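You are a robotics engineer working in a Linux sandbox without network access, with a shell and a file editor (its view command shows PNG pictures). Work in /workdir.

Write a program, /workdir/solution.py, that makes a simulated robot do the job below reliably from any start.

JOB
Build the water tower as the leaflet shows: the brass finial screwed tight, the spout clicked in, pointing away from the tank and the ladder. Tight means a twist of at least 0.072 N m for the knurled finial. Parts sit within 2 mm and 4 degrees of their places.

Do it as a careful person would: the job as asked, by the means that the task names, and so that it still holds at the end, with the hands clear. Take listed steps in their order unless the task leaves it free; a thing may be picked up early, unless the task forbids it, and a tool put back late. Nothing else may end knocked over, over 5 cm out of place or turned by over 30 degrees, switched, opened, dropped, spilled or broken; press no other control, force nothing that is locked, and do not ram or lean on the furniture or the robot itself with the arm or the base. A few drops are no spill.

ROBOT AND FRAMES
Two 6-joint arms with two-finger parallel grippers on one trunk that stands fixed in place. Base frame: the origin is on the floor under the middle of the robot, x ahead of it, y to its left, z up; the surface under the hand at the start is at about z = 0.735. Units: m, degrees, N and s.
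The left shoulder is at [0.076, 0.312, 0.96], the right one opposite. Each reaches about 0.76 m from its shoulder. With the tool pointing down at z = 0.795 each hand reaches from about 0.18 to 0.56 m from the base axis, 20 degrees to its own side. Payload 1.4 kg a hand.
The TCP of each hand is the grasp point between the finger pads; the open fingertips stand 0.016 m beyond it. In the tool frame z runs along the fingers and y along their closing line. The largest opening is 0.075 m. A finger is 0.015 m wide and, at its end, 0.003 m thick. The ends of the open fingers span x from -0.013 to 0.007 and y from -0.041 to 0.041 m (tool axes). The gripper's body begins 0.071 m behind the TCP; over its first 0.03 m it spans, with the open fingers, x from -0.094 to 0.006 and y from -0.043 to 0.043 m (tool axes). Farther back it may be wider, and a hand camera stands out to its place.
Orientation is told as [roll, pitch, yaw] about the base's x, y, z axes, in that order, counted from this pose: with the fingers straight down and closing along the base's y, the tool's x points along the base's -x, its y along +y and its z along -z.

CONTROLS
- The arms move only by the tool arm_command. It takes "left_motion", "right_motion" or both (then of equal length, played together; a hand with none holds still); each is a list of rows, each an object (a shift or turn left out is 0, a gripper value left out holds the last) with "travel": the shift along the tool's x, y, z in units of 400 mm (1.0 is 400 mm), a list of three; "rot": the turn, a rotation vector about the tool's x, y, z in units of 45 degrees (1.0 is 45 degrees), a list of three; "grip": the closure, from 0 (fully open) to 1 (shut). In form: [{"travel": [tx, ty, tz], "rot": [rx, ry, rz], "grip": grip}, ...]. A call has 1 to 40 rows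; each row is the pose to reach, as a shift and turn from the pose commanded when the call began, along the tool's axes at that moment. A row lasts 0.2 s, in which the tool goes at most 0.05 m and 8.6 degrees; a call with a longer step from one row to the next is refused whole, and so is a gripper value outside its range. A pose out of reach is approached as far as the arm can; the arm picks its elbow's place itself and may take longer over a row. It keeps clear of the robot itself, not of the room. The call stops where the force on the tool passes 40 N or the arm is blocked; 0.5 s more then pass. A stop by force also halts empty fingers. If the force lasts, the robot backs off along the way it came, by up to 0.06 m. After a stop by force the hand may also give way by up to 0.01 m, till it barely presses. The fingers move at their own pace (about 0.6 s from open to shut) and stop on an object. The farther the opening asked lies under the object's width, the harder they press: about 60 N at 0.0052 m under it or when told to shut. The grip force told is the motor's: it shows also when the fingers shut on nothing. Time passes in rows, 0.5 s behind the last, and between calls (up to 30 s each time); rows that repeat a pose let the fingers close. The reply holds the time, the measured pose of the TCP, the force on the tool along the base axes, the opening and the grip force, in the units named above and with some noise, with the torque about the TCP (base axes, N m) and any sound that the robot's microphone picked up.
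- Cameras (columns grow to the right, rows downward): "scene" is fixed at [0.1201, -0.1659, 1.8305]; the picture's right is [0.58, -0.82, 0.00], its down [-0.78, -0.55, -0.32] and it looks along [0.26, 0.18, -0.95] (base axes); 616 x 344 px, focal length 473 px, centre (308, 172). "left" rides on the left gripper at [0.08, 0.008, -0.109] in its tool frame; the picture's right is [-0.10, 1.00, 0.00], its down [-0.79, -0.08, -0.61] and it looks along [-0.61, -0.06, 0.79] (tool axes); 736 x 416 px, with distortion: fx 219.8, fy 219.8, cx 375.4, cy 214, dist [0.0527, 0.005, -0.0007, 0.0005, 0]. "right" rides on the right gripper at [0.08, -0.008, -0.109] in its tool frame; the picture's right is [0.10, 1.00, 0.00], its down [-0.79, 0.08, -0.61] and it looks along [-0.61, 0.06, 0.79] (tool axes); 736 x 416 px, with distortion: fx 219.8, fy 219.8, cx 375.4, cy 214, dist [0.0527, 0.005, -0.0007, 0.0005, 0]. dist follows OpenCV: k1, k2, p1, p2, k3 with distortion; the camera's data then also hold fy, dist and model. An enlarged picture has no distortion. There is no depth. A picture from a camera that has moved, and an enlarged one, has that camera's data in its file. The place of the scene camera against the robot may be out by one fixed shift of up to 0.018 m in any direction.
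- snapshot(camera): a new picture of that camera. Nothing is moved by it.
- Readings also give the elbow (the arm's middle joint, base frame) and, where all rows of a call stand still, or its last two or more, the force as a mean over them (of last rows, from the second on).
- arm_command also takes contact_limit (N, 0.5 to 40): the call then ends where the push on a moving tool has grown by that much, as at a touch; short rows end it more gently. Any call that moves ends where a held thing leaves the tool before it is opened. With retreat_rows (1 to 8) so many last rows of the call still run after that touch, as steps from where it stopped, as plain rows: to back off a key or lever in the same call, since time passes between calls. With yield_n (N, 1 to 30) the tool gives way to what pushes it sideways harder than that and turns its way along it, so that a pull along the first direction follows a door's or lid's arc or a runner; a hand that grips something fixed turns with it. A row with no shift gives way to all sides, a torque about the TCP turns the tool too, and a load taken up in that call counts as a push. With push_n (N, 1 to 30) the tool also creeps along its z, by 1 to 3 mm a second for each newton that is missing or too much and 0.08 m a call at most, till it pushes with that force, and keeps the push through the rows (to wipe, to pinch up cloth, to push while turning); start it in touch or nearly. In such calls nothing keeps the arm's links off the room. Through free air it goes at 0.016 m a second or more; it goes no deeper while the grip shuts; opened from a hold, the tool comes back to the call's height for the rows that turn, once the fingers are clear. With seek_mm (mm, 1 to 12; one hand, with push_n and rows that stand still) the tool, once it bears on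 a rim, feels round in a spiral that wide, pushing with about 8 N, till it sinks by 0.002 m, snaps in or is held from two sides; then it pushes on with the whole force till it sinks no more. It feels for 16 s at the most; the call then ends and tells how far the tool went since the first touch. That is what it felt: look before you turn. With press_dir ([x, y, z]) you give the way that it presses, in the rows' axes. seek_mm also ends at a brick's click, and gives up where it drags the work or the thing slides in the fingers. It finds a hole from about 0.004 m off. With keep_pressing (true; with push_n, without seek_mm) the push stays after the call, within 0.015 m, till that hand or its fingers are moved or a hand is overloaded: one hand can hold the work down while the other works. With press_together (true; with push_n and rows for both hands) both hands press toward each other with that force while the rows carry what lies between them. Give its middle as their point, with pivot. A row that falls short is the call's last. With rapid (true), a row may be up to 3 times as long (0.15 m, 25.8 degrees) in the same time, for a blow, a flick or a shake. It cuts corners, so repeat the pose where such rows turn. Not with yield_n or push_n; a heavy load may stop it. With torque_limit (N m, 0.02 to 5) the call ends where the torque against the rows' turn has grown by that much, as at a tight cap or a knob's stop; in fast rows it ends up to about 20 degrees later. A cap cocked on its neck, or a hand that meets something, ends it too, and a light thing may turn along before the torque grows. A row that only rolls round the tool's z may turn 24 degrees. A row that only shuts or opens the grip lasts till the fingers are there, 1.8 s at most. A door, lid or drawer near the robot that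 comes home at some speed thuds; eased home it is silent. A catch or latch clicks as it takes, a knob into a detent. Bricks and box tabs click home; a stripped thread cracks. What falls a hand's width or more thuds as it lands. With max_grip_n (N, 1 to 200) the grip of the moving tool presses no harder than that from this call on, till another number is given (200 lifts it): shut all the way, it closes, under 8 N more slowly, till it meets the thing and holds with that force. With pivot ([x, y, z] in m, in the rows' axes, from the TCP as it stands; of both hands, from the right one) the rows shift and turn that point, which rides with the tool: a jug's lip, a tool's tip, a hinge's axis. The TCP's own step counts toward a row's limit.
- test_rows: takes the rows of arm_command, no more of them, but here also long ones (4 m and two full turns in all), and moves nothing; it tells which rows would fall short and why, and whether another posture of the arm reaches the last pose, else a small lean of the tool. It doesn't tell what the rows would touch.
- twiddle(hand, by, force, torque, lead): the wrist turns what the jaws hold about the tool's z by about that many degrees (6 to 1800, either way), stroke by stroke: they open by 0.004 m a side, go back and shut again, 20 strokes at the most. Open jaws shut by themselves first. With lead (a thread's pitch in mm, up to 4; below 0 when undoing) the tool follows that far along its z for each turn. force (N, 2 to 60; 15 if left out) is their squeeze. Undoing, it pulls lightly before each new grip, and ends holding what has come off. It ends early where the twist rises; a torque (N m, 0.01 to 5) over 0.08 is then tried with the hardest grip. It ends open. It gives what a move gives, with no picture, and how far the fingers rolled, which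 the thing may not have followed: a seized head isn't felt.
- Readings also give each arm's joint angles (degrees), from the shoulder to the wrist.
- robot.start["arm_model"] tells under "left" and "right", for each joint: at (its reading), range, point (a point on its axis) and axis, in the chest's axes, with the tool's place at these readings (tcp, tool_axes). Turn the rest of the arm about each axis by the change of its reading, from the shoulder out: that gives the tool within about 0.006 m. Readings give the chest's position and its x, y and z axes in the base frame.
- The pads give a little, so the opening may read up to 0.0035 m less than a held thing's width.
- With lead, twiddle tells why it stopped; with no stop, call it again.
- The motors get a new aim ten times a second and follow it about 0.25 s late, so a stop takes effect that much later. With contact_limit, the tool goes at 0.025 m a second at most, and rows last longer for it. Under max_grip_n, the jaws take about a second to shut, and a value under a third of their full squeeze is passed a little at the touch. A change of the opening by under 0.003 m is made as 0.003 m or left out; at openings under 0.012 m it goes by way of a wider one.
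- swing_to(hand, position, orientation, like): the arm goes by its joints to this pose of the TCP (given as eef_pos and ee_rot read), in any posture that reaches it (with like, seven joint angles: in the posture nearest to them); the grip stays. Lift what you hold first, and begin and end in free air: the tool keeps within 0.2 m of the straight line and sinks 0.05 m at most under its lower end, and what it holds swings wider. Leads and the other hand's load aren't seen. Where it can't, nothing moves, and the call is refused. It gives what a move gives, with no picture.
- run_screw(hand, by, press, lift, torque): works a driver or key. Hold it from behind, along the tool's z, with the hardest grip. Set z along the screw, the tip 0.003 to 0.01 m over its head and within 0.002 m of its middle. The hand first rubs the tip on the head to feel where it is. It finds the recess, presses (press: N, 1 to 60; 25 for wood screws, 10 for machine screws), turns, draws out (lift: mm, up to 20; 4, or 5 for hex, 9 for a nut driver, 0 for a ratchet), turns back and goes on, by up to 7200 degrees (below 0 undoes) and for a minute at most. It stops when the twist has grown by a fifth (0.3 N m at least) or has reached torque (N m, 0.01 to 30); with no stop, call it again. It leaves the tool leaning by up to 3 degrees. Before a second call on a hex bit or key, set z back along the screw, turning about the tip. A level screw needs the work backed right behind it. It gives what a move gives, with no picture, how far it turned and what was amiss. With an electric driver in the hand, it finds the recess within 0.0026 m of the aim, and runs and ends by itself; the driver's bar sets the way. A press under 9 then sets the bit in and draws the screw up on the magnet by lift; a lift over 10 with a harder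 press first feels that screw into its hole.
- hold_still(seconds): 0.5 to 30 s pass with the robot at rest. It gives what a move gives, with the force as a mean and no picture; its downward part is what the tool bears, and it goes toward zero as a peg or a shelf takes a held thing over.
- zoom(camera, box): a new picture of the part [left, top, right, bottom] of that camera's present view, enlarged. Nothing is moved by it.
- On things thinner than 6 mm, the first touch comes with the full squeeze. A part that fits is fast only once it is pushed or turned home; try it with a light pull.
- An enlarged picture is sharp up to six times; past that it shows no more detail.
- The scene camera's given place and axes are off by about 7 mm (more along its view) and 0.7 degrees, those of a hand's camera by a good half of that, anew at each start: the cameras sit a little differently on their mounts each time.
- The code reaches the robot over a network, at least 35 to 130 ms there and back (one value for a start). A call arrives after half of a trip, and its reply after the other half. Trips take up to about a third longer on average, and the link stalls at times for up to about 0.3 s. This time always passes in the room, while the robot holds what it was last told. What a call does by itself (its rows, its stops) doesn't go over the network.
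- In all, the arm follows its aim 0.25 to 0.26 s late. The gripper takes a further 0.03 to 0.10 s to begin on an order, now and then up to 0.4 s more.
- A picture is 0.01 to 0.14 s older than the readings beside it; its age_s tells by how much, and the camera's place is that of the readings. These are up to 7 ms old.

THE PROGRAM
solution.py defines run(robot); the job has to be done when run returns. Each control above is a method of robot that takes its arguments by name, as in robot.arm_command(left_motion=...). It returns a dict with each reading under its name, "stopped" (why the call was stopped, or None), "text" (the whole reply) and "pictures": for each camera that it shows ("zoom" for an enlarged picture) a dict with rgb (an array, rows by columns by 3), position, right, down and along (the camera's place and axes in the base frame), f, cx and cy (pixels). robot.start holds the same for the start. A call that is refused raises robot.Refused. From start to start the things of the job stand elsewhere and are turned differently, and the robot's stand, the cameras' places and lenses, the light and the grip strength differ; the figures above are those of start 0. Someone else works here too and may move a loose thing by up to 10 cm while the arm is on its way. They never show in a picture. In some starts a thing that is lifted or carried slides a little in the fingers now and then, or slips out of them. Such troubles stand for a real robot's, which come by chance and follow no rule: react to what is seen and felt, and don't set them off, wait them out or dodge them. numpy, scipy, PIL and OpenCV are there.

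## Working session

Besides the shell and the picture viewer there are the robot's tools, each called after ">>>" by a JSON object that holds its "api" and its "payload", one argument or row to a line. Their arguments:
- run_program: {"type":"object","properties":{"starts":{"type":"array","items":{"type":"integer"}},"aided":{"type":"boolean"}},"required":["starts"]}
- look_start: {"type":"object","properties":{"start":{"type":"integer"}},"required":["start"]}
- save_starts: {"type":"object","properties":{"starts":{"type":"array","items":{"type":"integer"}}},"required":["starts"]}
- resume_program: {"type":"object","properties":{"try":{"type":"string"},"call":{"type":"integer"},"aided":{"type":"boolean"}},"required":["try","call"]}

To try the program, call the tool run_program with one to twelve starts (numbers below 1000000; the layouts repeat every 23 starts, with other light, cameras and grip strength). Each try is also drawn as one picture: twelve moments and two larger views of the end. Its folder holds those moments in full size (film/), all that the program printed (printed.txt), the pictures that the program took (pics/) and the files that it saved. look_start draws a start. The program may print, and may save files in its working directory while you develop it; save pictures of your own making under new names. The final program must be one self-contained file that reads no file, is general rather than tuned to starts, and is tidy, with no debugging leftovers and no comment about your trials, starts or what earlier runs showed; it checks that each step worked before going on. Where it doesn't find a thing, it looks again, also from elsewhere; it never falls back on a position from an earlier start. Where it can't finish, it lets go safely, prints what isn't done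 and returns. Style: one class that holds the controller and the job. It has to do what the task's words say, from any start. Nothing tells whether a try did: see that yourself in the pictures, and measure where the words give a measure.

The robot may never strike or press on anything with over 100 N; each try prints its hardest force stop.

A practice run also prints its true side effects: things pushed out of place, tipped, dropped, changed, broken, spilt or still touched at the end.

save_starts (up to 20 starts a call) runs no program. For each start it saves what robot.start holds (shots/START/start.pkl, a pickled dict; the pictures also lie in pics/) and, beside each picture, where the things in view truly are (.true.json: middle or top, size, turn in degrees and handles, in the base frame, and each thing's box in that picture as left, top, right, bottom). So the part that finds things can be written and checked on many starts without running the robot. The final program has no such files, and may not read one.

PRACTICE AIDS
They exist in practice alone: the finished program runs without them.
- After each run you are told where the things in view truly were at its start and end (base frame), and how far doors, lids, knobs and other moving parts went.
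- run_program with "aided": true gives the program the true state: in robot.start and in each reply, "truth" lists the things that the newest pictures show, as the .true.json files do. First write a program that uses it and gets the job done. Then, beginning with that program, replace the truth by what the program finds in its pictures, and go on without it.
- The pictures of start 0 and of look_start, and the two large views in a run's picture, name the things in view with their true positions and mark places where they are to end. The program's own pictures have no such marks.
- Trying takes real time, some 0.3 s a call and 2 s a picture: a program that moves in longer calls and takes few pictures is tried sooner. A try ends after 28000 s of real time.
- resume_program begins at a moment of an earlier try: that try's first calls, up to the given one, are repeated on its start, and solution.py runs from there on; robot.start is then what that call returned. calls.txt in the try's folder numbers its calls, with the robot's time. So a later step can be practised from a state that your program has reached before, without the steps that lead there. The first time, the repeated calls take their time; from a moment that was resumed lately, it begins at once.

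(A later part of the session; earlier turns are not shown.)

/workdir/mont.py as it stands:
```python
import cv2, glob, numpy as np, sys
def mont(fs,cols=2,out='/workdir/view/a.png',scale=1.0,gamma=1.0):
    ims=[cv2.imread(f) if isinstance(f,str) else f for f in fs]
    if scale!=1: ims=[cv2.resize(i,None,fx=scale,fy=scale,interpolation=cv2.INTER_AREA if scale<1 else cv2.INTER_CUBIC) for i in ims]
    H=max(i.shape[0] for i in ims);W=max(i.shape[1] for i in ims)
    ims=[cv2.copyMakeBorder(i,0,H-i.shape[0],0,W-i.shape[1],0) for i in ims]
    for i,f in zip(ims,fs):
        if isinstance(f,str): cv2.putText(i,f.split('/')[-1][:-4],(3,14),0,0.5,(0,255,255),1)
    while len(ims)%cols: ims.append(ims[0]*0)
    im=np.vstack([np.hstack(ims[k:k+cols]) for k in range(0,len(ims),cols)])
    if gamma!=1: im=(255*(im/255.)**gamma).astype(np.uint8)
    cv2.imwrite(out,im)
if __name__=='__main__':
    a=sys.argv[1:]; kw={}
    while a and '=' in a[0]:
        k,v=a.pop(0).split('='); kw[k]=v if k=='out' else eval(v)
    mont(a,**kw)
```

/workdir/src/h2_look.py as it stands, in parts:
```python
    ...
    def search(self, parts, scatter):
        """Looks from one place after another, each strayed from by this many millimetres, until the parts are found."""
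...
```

```bash
cd /workdir; grep "PLAN\|SETBACK" runs/029_start24/log.txt | awk -F'[][]' '$2>=776' | cut -c1-120; awk -F'[][]' '$2>=812 && $2<=848' runs/029_start24/log.txt | cut -c1-150; cd runs/029_start24/fits; python3 /workdir/mont.py cols=2 0827*check* 0828*measure* 0910*check* 0911*measure*
```

```text
[776] PLAN spout left take az-70/t30 (134.5,224.6,5.8;t89.9,y40.0) w12 3.3s
[791] PLAN spout left put az60/t30 (-129.9,248.2,6.0;t90.0,y-120.0) w12 2.8s
[804] PLAN spout left take az60/t-35 (-130.7,248.6,6.0;t90.2,y102.3) w4 3.0s
[817] PLAN spout left put az-90/t55 (-55.0,215.0,0.0;t0.0,y90.0) w4 1.8s
[945] SETBACK spout the spout does not go into its socket ['advance', 'put', 'set_down', 'enter', 'plug_in']
[946] PLAN spout left put az-90/t59 (-55.0,215.0,0.0;t0.0,y90.0) w4 2.0s
[1102] SETBACK spout the spout does not go into its socket ['advance', 'put', 'set_down', 'enter', 'plug_in']
[1103] PLAN none spout
[1103] PLAN none spout
[1107] PLAN none spout
[1107] PLAN none spout
[1125] PLAN spout left take az61/t-34 (-127.7,248.1,8.7;t89.1,y-77.7) w4 1.9s
[1141] PLAN spout left put az-90/t55 (-55.0,215.0,0.0;t0.0,y90.0) w4 1.6s
[1163] PLAN spout left take az-1/t40 (-55.2,215.4,0.1;t0.2,y88.7) w12 0.2s
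[1178] PLAN spout left put az-90/t41 (0.0,42.9,72.9;t0.1,y-0.0) w12 0.0s
[812]   fit look 0.92/157 [ 0.2 -1.3 -0.3 -0.1  0.1 -0.1] sd [0.5 0.4 0.3 0.1 0.1 0.1]
[812]   fit refit 0.85/312 [-0.   0.2  0.3 -0.  -0.  -0.1] sd [0.  0.1 0.2 0.3 0.2 0.1]
[813] trim l n1 lag [-0.2  0.4  0.6  0.  -0.  -0.3] F [-0.8  0.9  1.7] w15.2 tcp [-107.8  288.8   20. ]
[814] set_jaws l n4 lag [ 0.1  0.5  0.  -0.  -0.1 -0.2] F [-1.4 -0.5  2.2] w2.6 tcp [-107.5  288.9   19.4]
[815] pick l n5 lag [ 0.7  0.8 -3.2 -0.  -0.1 -0.1] F [ 1.4  0.3 -2.3] w2.6 part (-129.6,249.6,19.6;t90.4,y-0.2)
[816]   fit look 0.84/208 [0.8 0.6 0.4 0.1 0.  0.1] sd [0.5 0.4 0.3 0.1 0.1 0.1]
[816]   fit check_hold 0.91/266 [-0.1  0.   0.8  0.1 -0.1  0.1] sd [0.1 0.1 0.4 0.5 0.3 0.1]
[817] pick l n5 lag [ 0.1 -0.7 -2.2 -0.3 -0.   0.2] F [ 0.5 -0.2 -1.9] w2.6 part (-124.3,256.9,54.1;t90.7,y16.5)
[817] PLAN spout left put az-90/t55 (-55.0,215.0,0.0;t0.0,y90.0) w4 1.8s
[819] travel l n32 lag [ 0.9  1.8 -1.8  0.1  0.  -0. ] F [-2.8 -1.1  1.4] w2.6 part (-54.3,233.0,45.2;t0.1,y89.9)
[821]   fit look 0.77/874 [ 1.2  0.2  0.9  0.1  0.3 -0.1] sd [0.3 0.3 0.3 0.  0.1 0.1]
[821]   fit check_hold 0.82/265 [ 0.   0.8  0.1 -0.4 -0.1 -0. ] sd [0.1 0.4 0.1 0.5 0.1 0.2]
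[822] set_jaws r n1 lag [ 0.2  0.1 -0.1  0.   0.   0.1] F [ 1.3  0.  -0.2] w74.8 tcp [-217.5 -404.4  258.4]
[823] travel r n28 lag [-0.3 -0.  -0.1  0.2  0.3  0. ] F [-0.6 -0.1 -0.5] w74.8 tcp [-225.6  195.4  136.6]
[824]   fit look 0.82/440 [-0.5 -0.1 -0.   0.1 -0.1 -0.1] sd [0.4 0.6 0.6 0.1 0.1 0.1]
[825] set_down l n5 lag [-0.3  0.   1.7 -0.2 -0.2 -0. ] F [ 1.2  0.7 -0.4] w2.6 part (-55.3,214.8,17.7;t0.3,y90.0)
[826] lower l n2 lag [ 0.2 -0.9  1.3 -0.3 -0.2 -0.1] F [-0.7  1.6  1.9] w2.9 part (-54.9,213.7,12.2;t0.3,y89.9)
[827]   fit register 0.79/438 [-0.5 -0.9 -0.5 -0.1 -0.1 -0. ] sd [0.1 0.3 0.1 0.1 0.1 0.1]
[827]   fit check_hold 0.77/267 [ 0.1  5.3  0.5 -0.9 -1.  -0.2] sd [0.1 0.4 0.1 0.6 0.1 0.2]
[828]   fit register 0.87/450 [-0.4 -0.3  0.3  0.1 -0.1  0.1] sd [0.3 0.4 0.3 0.1 0.1 0.1]
[828]   fit measure 0.41/184 [-0.2 -1.  -0.6 -0.1  0.  -0. ] sd [0.3 0.1 0.1 0.2 0.  0. ]
[829] trim l n2 lag [-0.  -1.7  1.5 -0.5 -0.1 -0.3] F [-3.4  0.1  1.1] w2.9 part (-55.5,214.5,11.5;t0.3,y89.7)
[830] trim l n1 lag [-0.9 -1.2  0.7 -0.5  0.1 -0.2] F [ 1.7  0.5 -0.7] w2.9 part (-56.3,215.3,10.3;t0.2,y90.1)
[831] trim l n1 lag [-1.6 -1.   0.3 -0.5  0.3 -0.1] F [0.9 0.2 0.4] w2.9 part (-56.4,215.2,10.3;t0.3,y90.1)
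[832] trim l n1 lag [-1.6 -0.7 -0.  -0.4  0.3  0. ] F [ 3.1  1.3 -1.6] w2.9 part (-55.7,215.4,10.3;t0.1,y90.2)
[833]   fit register 0.77/426 [ 0.2 -0.2  0.4  0.  -0.2  0.2] sd [0.1 0.3 0.1 0.  0.1 0.1]
[833]   fit check_hold 0.82/265 [ 0.  -0.1 -0.  -0.  -0.9 -0.2] sd [0.1 0.4 0.1 0.6 0.1 0.2]
[834]   fit register 0.88/450 [-0.1  0.1  0.1 -0.   0.  -0. ] sd [0.3 0.4 0.3 0.1 0.1 0.1]
[834]   fit measure 0.40/185 [-0.4 -0.4 -1.  -2.   0.   0. ] sd [0.3 0.1 0.1 0.2 0.  0. ]
[835] trim l n1 lag [-1.6 -0.8 -0.5 -0.4  0.4 -0. ] F [-0.5  0.3 -1.5] w2.9 part (-55.4,215.0,10.3;t0.2,y90.0)
[836] bear l n28 lag [ 0.7 -4.2  6.6 -2.3 -0.3 -0.2] F [-3.5  1.8  6.7] w2.9 part (-55.8,211.2,5.7;t1.6,y89.9)
[837] lower l n3 lag [-0.6 -1.4  0.6 -0.9  0.   0. ] F [ 1.5 -0.7 -2.4] w2.9 part (-57.5,215.2,11.5;t0.4,y90.1)
[838]   fit register 0.77/433 [ 0.2  0.1  0.1 -0.   0.1 -0. ] sd [0.1 0.3 0.1 0.1 0.1 0.1]
[838]   fit check_hold 0.81/267 [ 0.1  0.4  0.1  0.6 -0.8 -0.2] sd [0.1 0.4 0.1 0.6 0.1 0.2]
[839]   fit register 0.87/450 [ 0.  -0.1  0.1  0.   0.  -0. ] sd [0.3 0.4 0.3 0.1 0.1 0.1]
[839]   fit measure 0.33/183 [-0.2 -1.5 -0.6  0.7  0.   0. ] sd [0.3 0.1 0.1 0.2 0.  0. ]
[840] trim l n1 lag [-0.8 -1.   1.  -0.4 -0.   0.1] F [-0.7  0.1  2.2] w2.9 part (-55.5,216.0,11.4;t0.6,y90.1)
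[841] trim l n1 lag [-1.1 -0.5  1.1  0.  -0.   0.1] F [-2.2 -0.4  0.7] w2.9 part (-55.6,216.1,11.1;t0.6,y90.1)
[842] trim l n1 lag [-1.2  0.7 -0.1  0.2  0.2  0.3] F [-3.3 -0.7  0.6] w2.9 part (-55.6,216.7,9.8;t0.5,y90.2)
[843] trim l n1 lag [-0.4  0.3 -0.2  0.3  0.   0.1] F [-3.4 -0.9 -0.1] w2.9 part (-54.4,215.3,10.3;t0.3,y89.9)
[844]   fit register 0.77/428 [ 0.2  0.6 -0.5 -0.   0.   0.1] sd [0.1 0.3 0.1 0.  0.1 0.1]
[844]   fit check_hold 0.79/267 [-0.  -0.1  0.  -0.  -0.8 -0.2] sd [0.1 0.4 0.1 0.6 0.1 0.2]
[845]   fit register 0.89/450 [ 0.2  0.1 -0.1 -0.  -0.  -0. ] sd [0.3 0.4 0.3 0.1 0.1 0.1]
[845]   fit measure 0.36/183 [-0.2 -2.  -0.3  2.1 -0.   0. ] sd [0.3 0.1 0.1 0.2 0.  0. ]
[846] trim l n1 lag [ 0.2 -0.3 -0.   0.5 -0.1 -0. ] F [0.6 0.  0.5] w2.9 part (-54.5,214.5,11.1;t0.2,y89.8)
[847] trim l n1 lag [-0.8 -0.  -0.8  0.1 -0.   0. ] F [1.2 0.1 0.1] w2.9 part (-56.0,214.8,10.2;t0.3,y90.0)
[848] trim l n1 lag [-0.8  0.1 -0.3 -0.   0.1 -0.1] F [-1.4 -0.3 -1. ] w2.9 part (-55.6,214.9,11.2;t0.3,y89.9)
```

View /workdir/view/a.png

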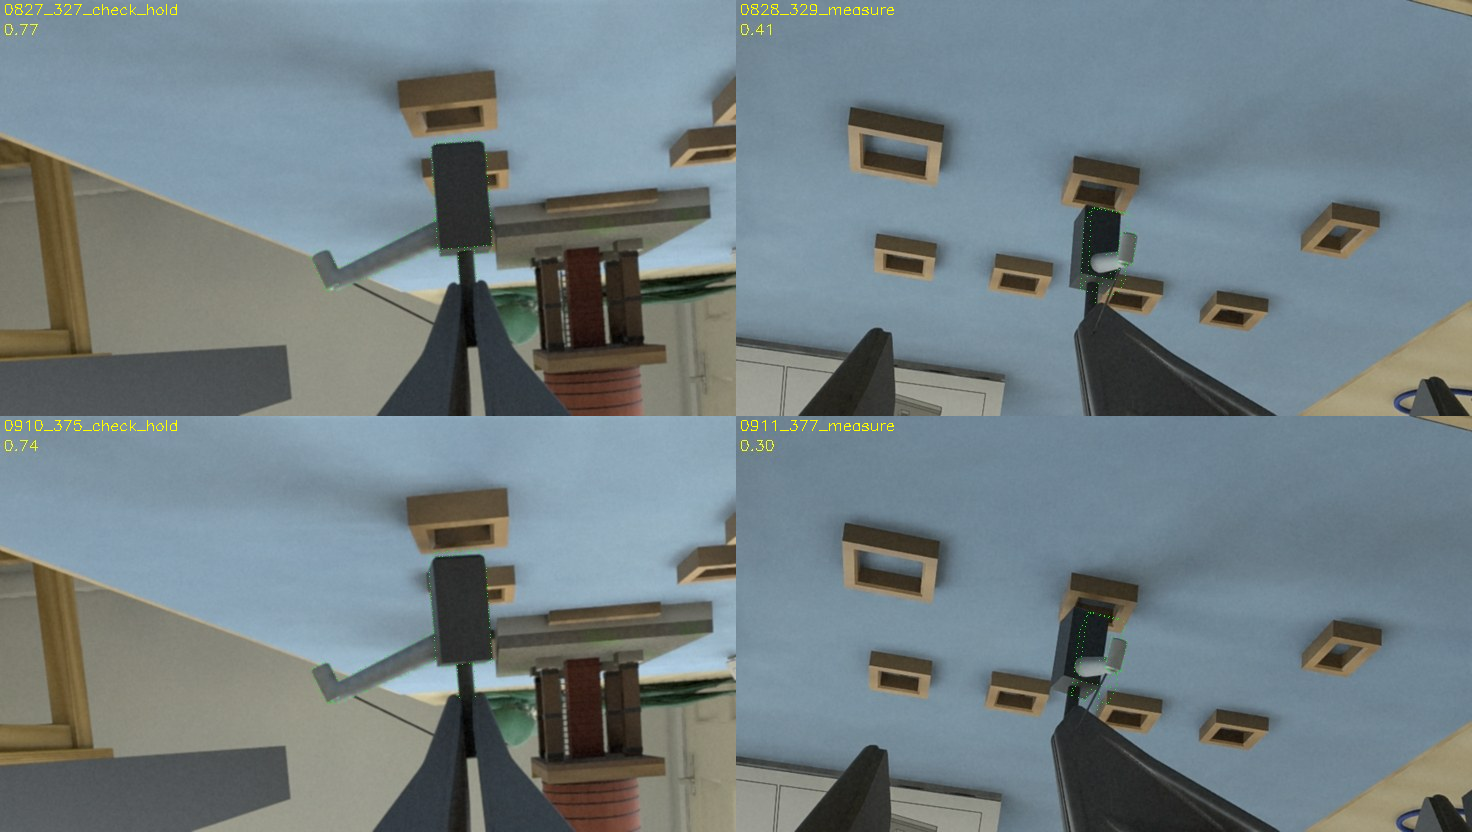

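```bash
cd /workdir; grep "PLAN\|SETBACK" runs/029_start40/log.txt | awk -F'[][]' '$2>=507 && $2<=1000' | cut -c1-120; awk -F'[][]' '$2>=533 && $2<=560' runs/029_start40/log.txt | cut -c1-150; python3 - <<'E'
import re,glob,numpy as np
for w in('trim','lower'):
    A=[]
    for d in glob.glob('runs/029_*'):
        if d[-2:] in('27',): continue
        for l in open(d+'/log.txt'):
            m=re.match(r'\[\d+\] '+w+r' \w n\d+ lag \[(.*?)\]',l)
            if m: s=np.array(m[1].split(),float); A.append((np.linalg.norm(s[:3]),np.linalg.norm(s[3:])))
    print(w,len(A),np.percentile(A,[50,90,99,99.8,100],axis=0).T.round(1))
E
```

```text
[507] PLAN finial right take az-42/t50 (-63.6,-372.1,7.5;t89.8,y-42.3) w15 0.3s
[519] PLAN finial right take az-42/t29 (-67.2,-371.7,8.3;t89.5,y-42.3) w15 0.3s
[533] PLAN finial right put az-90/t-60 (0.0,0.0,149.0;t0.0,y0.0) w15 0.1s
[623] SETBACK finial the finial does not go onto the rod ['advance', 'put', 'set_down', 'enter', 'start_thread']
[624] PLAN finial right put az-90/t-61 (0.0,0.0,149.0;t0.0,y0.0) w15 0.1s
[705] SETBACK finial the finial does not go onto the rod ['advance', 'put', 'set_down', 'enter', 'start_thread']
[706] PLAN finial right put az-90/t-61 (0.0,0.0,149.0;t0.0,y0.0) w15 0.1s
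[795] SETBACK finial the finial does not go onto the rod ['advance', 'put', 'set_down', 'enter', 'start_thread']
[796] PLAN finial right put az-90/t-61 (0.0,0.0,149.0;t0.0,y0.0) w15 0.1s
[886] SETBACK finial the finial does not go onto the rod ['advance', 'put', 'set_down', 'enter', 'start_thread']
[887] PLAN finial right put az-90/t-61 (0.0,0.0,149.0;t0.0,y0.0) w15 0.1s
[533] pick r n5 lag [ 0.6 -0.  -0.7  0.   0.2  0.2] F [ 0.1 -0.2 -3.4] w13.1 part (-71.0,-368.5,57.4;t89.0,y-43.4)
[533] PLAN finial right put az-90/t-60 (0.0,0.0,149.0;t0.0,y0.0) w15 0.1s
[534] travel r n24 lag [ 2.  -0.9  0.7 -0.4 -0.3 -0.1] F [-1.1 -0.3  1.5] w13.1 part (2.1,-5.0,172.3;t0.5,y-90.0)
[536]   fit look 0.79/567 [ 0.8  3.   2.1 -0.4  0.2 -0.1] sd [0.2 0.2 0.3 0.  0.  0. ]
[536]   fit check_hold 0.86/124 [-0.   0.   0.8 -0.2 -0.1 -0.1] sd [0.1 0.2 0.5 0.2 0.2 0.3]
[537] travel l n27 lag [ 0.5  1.1 -0.4  0.3  0.2  0.3] F [ 5.5 -1.   1.7] w74.6 tcp [-12.3 152.8 244.1]
[538]   fit look 0.76/411 [-1.4 -1.2  0.6  0.1 -0.1  0.3] sd [0.6 0.7 0.6 0.1 0.1 0.1]
[539]   fit register 0.82/418 [ 2.   1.4 -0.2 -0.2  0.3 -0.5] sd [0.4 0.6 0.3 0.1 0.1 0.1]
[540] set_down r n2 lag [ 0.4 -1.2  0.3  0.1  0.1 -0. ] F [-3.1  0.   0.4] w13.1 part (0.5,-1.2,165.1;t0.2,y-90.0)
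[541] lower r n4 lag [ 0.3 -0.6  0.5  0.1  0.2  0. ] F [-3.3 -0.8 -0.1] w13.1 part (0.3,-0.5,160.2;t0.2,y-90.0)
[542]   fit register 0.93/136 [-0.1 -0.3 -0.5  0.   0.  -0.1] sd [0.  0.2 0.4 0.1 0.1 0.1]
[542]   fit check_hold 0.82/125 [-0.  -0.   0.9 -0.1 -0.  -0. ] sd [0.1 0.2 0.4 0.2 0.2 0.3]
[543]   fit register 0.70/293 [ 0.2  0.1 -0.6 -0.1 -0.1 -0.2] sd [1.1 0.6 0.4 0.1 0.1 0.4]
[543]   fit measure 0.82/102 [ 0.1 -0.1 -0.2 -1.  -0.   0. ] sd [0.  0.3 0.1 0.4 0.  0. ]
[544] trim r n1 lag [ 0.9 -0.4  0.5 -0.5 -0.2 -0.2] F [-0.4 -0.3  1.2] w13.1 part (0.7,-0.1,158.8;t0.8,y-90.0)
[545] trim r n1 lag [ 0.8 -0.2 -0.5 -0.4 -0.1 -0.3] F [ 0.1 -0.4  2.6] w13.1 part (0.2,0.2,157.7;t0.1,y-90.1)
[546] trim r n1 lag [ 1.7 -0.3 -0.9 -0.2  0.1 -0.2] F [1.2 0.  0.2] w13.1 part (0.9,-0.0,157.9;t0.2,y-89.9)
[547] trim r n1 lag [ 0.6  0.1 -2.8 -0.1  0.4 -0.1] F [ 4.4 -0.9 -0.8] w13.1 part (-0.7,0.5,156.5;t0.4,y-89.8)
[548]   fit register 0.92/121 [ 0.1  0.   0.9  0.  -0.2 -0. ] sd [0.  0.2 0.4 0.1 0.1 0.1]
[548]   fit check_hold 0.84/125 [-0.1  0.   0.2  0.9 -0.  -0.1] sd [0.1 0.2 0.4 0.2 0.2 0.3]
[549]   fit register 0.72/280 [ 0.2 -0.1 -0.4 -0.1 -0.  -0.1] sd [1.1 0.6 0.4 0.1 0.1 0.4]
[549]   fit measure 0.83/104 [ 0.   0.  -0.4 -0.9 -0.   0. ] sd [0.  0.2 0.1 0.4 0.  0. ]
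[550] trim r n2 lag [ 0.4 -0.4 -1.6  0.1  0.4 -0.3] F [ 3.9 -1.  -2.6] w13.1 part (-0.2,-0.4,159.5;t0.2,y-90.0)
[551] trim r n1 lag [ 0.4 -0.5 -1.1  0.2  0.5 -0.3] F [-1.9  1.2 -0.6] w13.1 part (0.0,-0.2,159.5;t0.2,y-89.9)
[552] trim r n1 lag [ 0.7 -0.8  0.8  0.3 -0.1 -0. ] F [ 0.1 -0.4  0.8] w13.1 part (0.4,-0.4,161.0;t0.6,y-89.5)
[553] trim r n1 lag [ 0.7 -1.   1.7  0.2 -0.2  0.2] F [-5.1  0.8  0.4] w13.1 part (0.2,-0.3,160.5;t0.3,y-89.5)
[554]   fit register 0.93/120 [ 0.5 -1.  -1.  -0.1  0.1 -0.1] sd [0.  0.2 0.4 0.1 0.  0.1]
[554]   fit check_hold 0.81/124 [-0.   0.   0.2  0.9 -0.  -0.1] sd [0.1 0.2 0.5 0.2 0.2 0.3]
[555]   fit register 0.70/293 [ 0.6  0.2  0.1  0.   0.  -0.2] sd [1.1 0.6 0.4 0.1 0.1 0.4]
[555]   fit measure 0.83/101 [ 0.  -0.  -0.  -0.6 -0.  -0. ] sd [0.  0.3 0.1 0.4 0.  0. ]
[556] trim r n1 lag [-0.1 -0.3  1.4  0.5 -0.1  0.2] F [-3.5 -0.4  0.7] w13.1 part (-0.7,0.8,158.8;t0.3,y-89.4)
[557] trim r n1 lag [ 0.3 -0.3  0.1  0.3  0.  -0.2] F [ 0.4 -0.3  1.1] w13.1 part (0.2,0.1,157.2;t0.2,y-89.7)
[558] trim r n1 lag [ 0.3 -0.2 -0.8  0.2  0.2 -0.4] F [-0.2 -0.8  0.6] w13.1 part (0.1,0.1,157.1;t0.2,y-89.7)
[559] trim r n1 lag [ 0.7 -0.2 -0.2  0.   0.3 -0.2] F [-4.2  1.3  0.5] w13.1 part (0.4,0.1,158.7;t0.4,y-89.3)
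[560] lower r n6 lag [0.2 1.2 3.9 0.7 0.2 0. ] F [ 1.8 -0.4  2.8] w13.1 part (-0.0,1.6,154.6;t0.4,y-89.1)
trim 2102 [[ 1.6  2.8  7.1 11.9 12.8]
 [ 0.5  0.7  1.8  3.1  3.5]]
lower 961 [[1.7 3.2 6.5 7.4 8.3]
 [0.3 0.8 1.2 1.5 1.6]]
```

```bash
cd /workdir; for r in 40 24; do awk -F'[][]' '$2>=500' runs/029_start$r/log.txt | awk '/PLAN ladder/{exit} {print}' | python3 -c "
import sys,re
L=sys.stdin.read().split('\n')
for i,l in enumerate(L):
    if ' lower ' in l and i+5<len(L) and float(re.search(r'part \((.*?);',l)[1].split(',')[2] if 'part' in l else 999)<157.2 and 'part' in l:
        m=[x for x in L[i+1:i+6] if 'measure' in x or 'register' in x or 'check' in x]
        print(l[:7],re.search(r'lag \[(.*?)\]',l)[1].split()[:3],l.split('part')[1],' | '.join(' '.join(re.search(r'\[([^\]]*)\] sd',x)[1].split()[:3]) for x in m))
" | head -44; done; awk -F'[][]' '$2>=560 && $2<=563' runs/029_start40/log.txt | cut -c1-150;  cd runs/029_start40/fits; python3 /workdir/mont.py cols=2 0561*reg* 0561*check* 0562*reg* 0562*measure*
```

```text
[500] l ['0.3', '-0.7', '0.2']  (0.7,-0.8,134.9;t0.2,y44.5) 
[501] l ['0.3', '-0.4', '0.6']  (0.6,-0.5,134.6;t0.3,y44.4) -0.2 -2.5 1.5
[502] l ['0.8', '-0.9', '2.7']  (1.2,-0.9,130.2;t0.5,y44.4) -0.2 -2.5 1.5 | 1.9 2. -0.5
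[560] l ['0.2', '1.2', '3.9']  (-0.0,1.6,154.6;t0.4,y-89.1) -0.7 1.1 -0.4 | -0. -0.1 0.2 | 0.2 -0.2 -0.1 | 0. -0.1 0.
[569] l ['-0.5', '1.3', '3.2']  (-1.1,0.0,153.9;t0.4,y-89.1) 0. -0.4 -0.9 | -0.1 0. 0.2 | 0.4 0.3 -0.2 | 0. -0.2 0.1
[584] l ['0.1', '1.3', '4.6']  (0.4,1.0,155.4;t0.3,y-89.6) -0.1 0.3 -0.2 | -0.1 0.1 0.1 | -0.5 0.4 -0.1 | 0. -0.1 -0.
[594] l ['0.5', '0.7', '3.3']  (1.1,0.1,154.1;t0.4,y-89.6) 0.4 -1.3 -1.2 | -0. -0. 0.3 | -0.2 0.3 -0. | 0. -0.1 -0.
[601] l ['0.5', '1.2', '4.5']  (-0.4,-0.0,155.3;t0.2,y-89.4) -0. -0.9 -0.4 | 0. 0.1 -0.1 | -0.3 0.2 0. | 0. -0.1 -0.1
[608] l ['-0.2', '0.8', '3.9']  (-0.7,0.9,154.7;t0.7,y-89.5) -0.6 0.1 -0.7 | -0. 0. 0.1 | -0.3 0.5 0.1 | 0. -0.2 0.2
[615] l ['0.6', '0.7', '3.5']  (-0.7,0.1,154.3;t0.1,y-89.4) -0. -0.1 -1. | -0. 0. 0.1 | -0. 0.3 -0.1 | 0. -0.2 0.1
[621] l ['0.9', '0.4', '3.5']  (-0.5,0.0,154.3;t0.2,y-89.2) -0.1 -0.1 -0.9 | -0.1 0. 0.2 | -0.1 0.1 0. | -0. -0.3 0.3
[640] l ['1.1', '1.6', '4.2']  (0.6,1.2,155.0;t0.8,y-90.1) -0.4 0.5 -0.5 | 0. 0. 0.1 | 0.1 -0. 0.1 | 0. -0.1 0.
[650] l ['0.7', '0.5', '3.5']  (-0.4,0.4,154.3;t0.3,y-90.0) -0.4 0.3 -0.9 | -0. -0. 0.2 | 0.1 0.3 0.1 | -0. -0.2 0.2
[657] l ['0.1', '1.', '3.3']  (-0.6,0.5,154.0;t0.2,y-90.0) -0.1 0.7 -1. | -0.1 -0.1 0.4 | 0. 0.1 0.1 | -0. -0.1 -0.1
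[667] l ['0.3', '-0.3', '3.4']  (-0.6,0.4,154.1;t0.2,y-90.1) -0.2 0.4 -1. | 0. -0. 0.3 | -0.1 -0.2 -0. | -0. -0.2 0.2
[675] l ['0.4', '0.9', '3.2']  (-0.3,1.8,154.0;t0.4,y-89.8) -0.2 -0.1 -1.2 | -0. -0.1 0.3 | -0.1 0.1 0.3 | -0.1 -0.1 0.
[683] l ['0.', '0.6', '3.3']  (0.4,0.3,154.1;t0.1,y-89.9) 0.2 -1.4 -1.2 | 0.1 0.1 0.1 | 0.2 0.1 -0.1 | -0.1 -0.1 0.1
[693] l ['0.9', '1.5', '3.8']  (1.5,0.9,154.6;t1.0,y-89.6) -0.1 -0.1 -0.7 | -0. -0.1 0.4 | -0.1 -0.2 0.1 | -0. -0.1 -0.1
[703] l ['0.6', '1.9', '3.6']  (0.2,2.0,154.3;t0.5,y-89.5) -1.3 1.7 -0.9 | 0.1 0. 0.2 | -0.1 -0.1 0.2 | -0. -0.2 0.3
[725] l ['0.4', '-0.3', '4.5']  (-0.3,0.6,155.3;t1.0,y-90.1) -0.3 -0.2 -0.4 | 0. 0.1 0. | -0. 0.4 -0. | -0. -0.1 -0.1
[738] l ['0.3', '0.7', '4.3']  (0.3,0.0,155.2;t0.5,y-90.1) 0.6 -1.1 -0.5 | 0. 0. 0.1 | -0.3 0. 0.1 | 0. -0.1 -0.1
[748] l ['0.6', '0.1', '3.3']  (-0.6,0.4,154.1;t0.5,y-90.1) 0.3 -0.5 -1.2 | -0. 0. 0.2 | 0.1 0.3 0.1 | 0. -0.2 0.1
[757] l ['0.5', '0.3', '3.8']  (-1.9,0.1,154.6;t0.1,y-89.8) -0.1 -0.2 -0.9 | -0. 0. 0.2 | 0.8 0.1 0.2 | -0. -0.2 0.1
[767] l ['0.4', '1.', '4.6']  (1.2,0.4,155.5;t0.5,y-89.9) -0.2 -0. -0.2 | -0.1 0.1 0.1 | -0.3 0.4 -0.3 | 0.1 -0.1 -0.
[774] l ['-0.2', '0.2', '3.5']  (1.0,0.5,154.3;t0.3,y-89.9) -0.2 0.1 -0.9 | -0. -0. 0.3 | 0.9 0.1 -0.1 | 0. -0.2 0.2
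[783] l ['0.4', '0.1', '3.5']  (0.4,0.0,154.3;t0.7,y-89.9) -0.2 -0.1 -1.1 | -0.1 -0. 0.3 | -0.1 0.3 0.2 | 0.1 -0.2 0.1
[793] l ['-0.1', '0.9', '4.1']  (0.6,2.3,154.9;t1.0,y-90.0) -0.6 0.5 -0.5 | -0.1 0. 0.2 | 0. 0.2 -0.1 | 0.1 -0.2 0.1
[811] l ['0.5', '1.4', '4.5']  (0.2,0.7,155.3;t0.6,y-90.2) -0.1 -0.1 -0.3 | -0.1 0. 0.2 | -0. 0.3 0.3 | 0. -0.1 -0.1
[821] l ['0.2', '0.8', '3.5']  (1.0,0.1,154.2;t0.5,y-90.2) 0.2 -0.9 -1.1 | -0. -0. 0.2 | -0. 0.5 -0.5 | 0. -0.1 0.
[831] l ['0.3', '1.', '3.5']  (-0.2,1.6,154.2;t0.6,y-89.8) -0.4 0.4 -1. | -0. -0. 0.3 | -0.2 0.2 -0.3 | 0. -0.2 0.1
[843] l ['0.2', '0.5', '3.3']  (0.1,-1.0,154.1;t0.3,y-89.7) 0.2 -1. -1.2 | -0. -0. 0.2 | 0.4 -0. 0.3 | 0. -0.2 0.2
[853] l ['-1.1', '1.2', '3.4']  (-1.9,0.3,154.2;t0.6,y-89.7) -0.2 0.4 -1. | -0. -0. 0.3 | 0.2 0.2 0.1 | 0. -0.2 0.1
[861] l ['-0.3', '0.9', '3.3']  (-0.2,1.1,154.0;t0.3,y-90.0) -0.5 0.5 -1.1 | -0. 0.1 0.1 | -0. 0.6 -0.4 | 0. -0.3 0.3
[870] l ['0.5', '0.8', '3.4']  (-0.5,0.2,154.1;t0.8,y-89.9) 0.1 -0.8 -1.1 | -0.1 -0. 0.2 | -0.2 0.3 -0.1 | 0.1 -0.2 0.1
[884] l ['-0.4', '1.7', '3.4']  (0.5,1.4,154.1;t0.7,y-89.7) -0.5 0.4 -1.2 | -0. 0. 0.1 | 0.1 0.1 -0.1 | 0.1 -0.2 0.2
[896] l ['-1.1', '0.4', '-2.8']  (-1.0,0.4,156.8;t0.3,y-90.2) 0.2 0.5 -0.2 | -0.1 0.1 -0. | 0.8 1.1 0.2 | -0. -0.1 -0.1
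[900] l ['-0.2', '1.2', '3.2']  (1.0,1.0,153.9;t0.5,y-90.5) -0.1 -0.5 -1.5 | -0. 0. 0.1 | 0.3 0.2 0.2 | 0.1 -0.2 0.1
[913] l ['-0.9', '1.3', '3.9']  (0.2,0.8,154.7;t0.7,y-90.4) -0. -0.6 -0.9 | -0. 0. 0.2 | 0.7 0.2 0.2 | 0. -0.1 -0.
[920] l ['0.1', '0.3', '3.7']  (0.3,-0.8,154.4;t0.3,y-90.3) 0.2 -1.7 -1. | -0.1 -0. 0.2 | -0.2 0.4 -0.3 | 0. -0.1 -0.
[927] l ['-1.8', '0.6', '3.5']  (-1.5,-0.3,154.2;t0.3,y-90.3) 0.2 -0.7 -1.1 | -0. -0. 0.3 | -0. -0. -0.1 | 0.1 -0.1 0.
[940] l ['-1.', '1.', '4.1']  (-0.4,-0.7,154.7;t0.2,y-90.2) -0.2 -0.3 -0.8 | -0.1 0.1 -0. | 0.2 0.2 -0. | 0.1 -0.2 0.1
[953] l ['-0.6', '-0.4', '1.2']  (-1.2,-0.8,151.8;t0.1,y-90.2) -1. 0. -1. | -0.1 -0.1 0.1 | 0.8 0.1 0.2 | -0. -0.1 -0.1
[956] l ['-0.6', '-0.4', '0.8']  (-0.4,-0.8,152.9;t0.4,y-90.1) 1. -1.5 1.2 | -0.1 -0.3 -0.
[500] l ['-0.5', '0.', '1.6']  (0.9,-0.3,140.8;t0.2,y45.0) 
[501] l ['-0.5', '0.2', '2.1']  (0.9,-0.2,136.8;t0.2,y45.0) 
[502] l ['-0.7', '0.4', '1.9']  (0.6,-0.0,135.9;t0.2,y45.0) -0.6 0.2 1.1
[503] l ['-0.5', '0.7', '1.3']  (0.9,0.2,128.8;t0.2,y45.0) -0.6 0.2 1.1 | 0. 0.9 -0.7
[534] l ['-0.2', '0.1', '3.5']  (0.6,-0.4,154.3;t0.6,y135.7) 0.6 -0.4 -0.7 | 0.5 -0.3 0.5 | -0.5 -0.1 1.3 | 0.5 -0.3 0.4
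[542] l ['0.7', '0.1', '3.8']  (-0.1,-0.7,154.6;t0.1,y135.5) 0.1 0.2 -0.8 | 0.5 -0.3 0.4 | -0.2 -0.2 1. | 0.5 -0.3 0.4
[547] l ['0.8', '0.1', '3.4']  (0.8,-0.8,154.3;t0.4,y135.5) 0. 0.5 -1.1 | 0.5 -0.3 0.5 | -0.3 -0.1 1. | 0.5 -0.4 0.3
[553] l ['0.2', '-0.', '3.9']  (-0.1,-1.9,154.7;t0.1,y135.5) 0.3 0.1 -0.8 | 0.5 -0.3 0.5 | -0.3 -0.6 1. | 0.5 -0.3 0.4
[559] l ['0.3', '-0.4', '3.5']  (-1.6,-1.5,154.3;t0.3,y135.8) -0.7 1.6 -1.2 | 0.5 -0.3 0.6 | -0.4 -0. 1. | 0.5 -0.3 0.6
[566] l ['1.4', '0.2', '3.6']  (1.4,-1.7,154.5;t0.6,y135.6) 0.9 -0. -0.9 | 0.5 -0.3 0.5 | -0.2 -0.4 1.1 | 0.5 -0.3 0.4
[579] l ['0.8', '0.', '4.2']  (2.4,-1.1,155.0;t1.0,y135.7) 0.6 -0.3 -0.5 | 0.5 -0.3 0.5 | -0.2 -0.2 1.4 | 0.5 -0.3 0.4
[585] l ['0.9', '0.', '3.2']  (-0.2,-0.0,154.0;t0.2,y135.8) -0.1 0.7 -1.2 | 0.5 -0.3 0.4
[598] l ['-0.6', '0.5', '1.9']  (-0.7,-0.3,152.5;t0.1,y134.9) -1.7 -0. -0.5 | 0.3 -0.1 0.4
[601] l ['-0.8', '0.3', '0.8']  (0.7,-0.7,153.0;t0.5,y130.8) -2.3 1.6 0.
[560] lower r n6 lag [0.2 1.2 3.9 0.7 0.2 0. ] F [ 1.8 -0.4  2.8] w13.1 part (-0.0,1.6,154.6;t0.4,y-89.1)
[561]   fit register 0.93/120 [-0.7  1.1 -0.4 -0.   0.1  0.2] sd [0.  0.2 0.4 0.1 0.1 0.1]
[561]   fit check_hold 0.83/125 [-0.  -0.1  0.2  0.6  0.  -0. ] sd [0.1 0.2 0.4 0.2 0.2 0.3]
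[562]   fit register 0.72/279 [ 0.2 -0.2 -0.1 -0.1  0.  -0. ] sd [1.1 0.6 0.4 0.1 0.1 0.4]
[562]   fit measure 0.79/104 [ 0.  -0.1  0.  -0.8 -0.   0. ] sd [0.  0.2 0.1 0.4 0.  0. ]
[563] lower r n6 lag [ 0.6  1.  -1.4  0.6  0.4 -0. ] F [ 0.8 -0.8 -2.2] w13.1 part (1.0,-0.0,158.4;t0.3,y-89.3)
```

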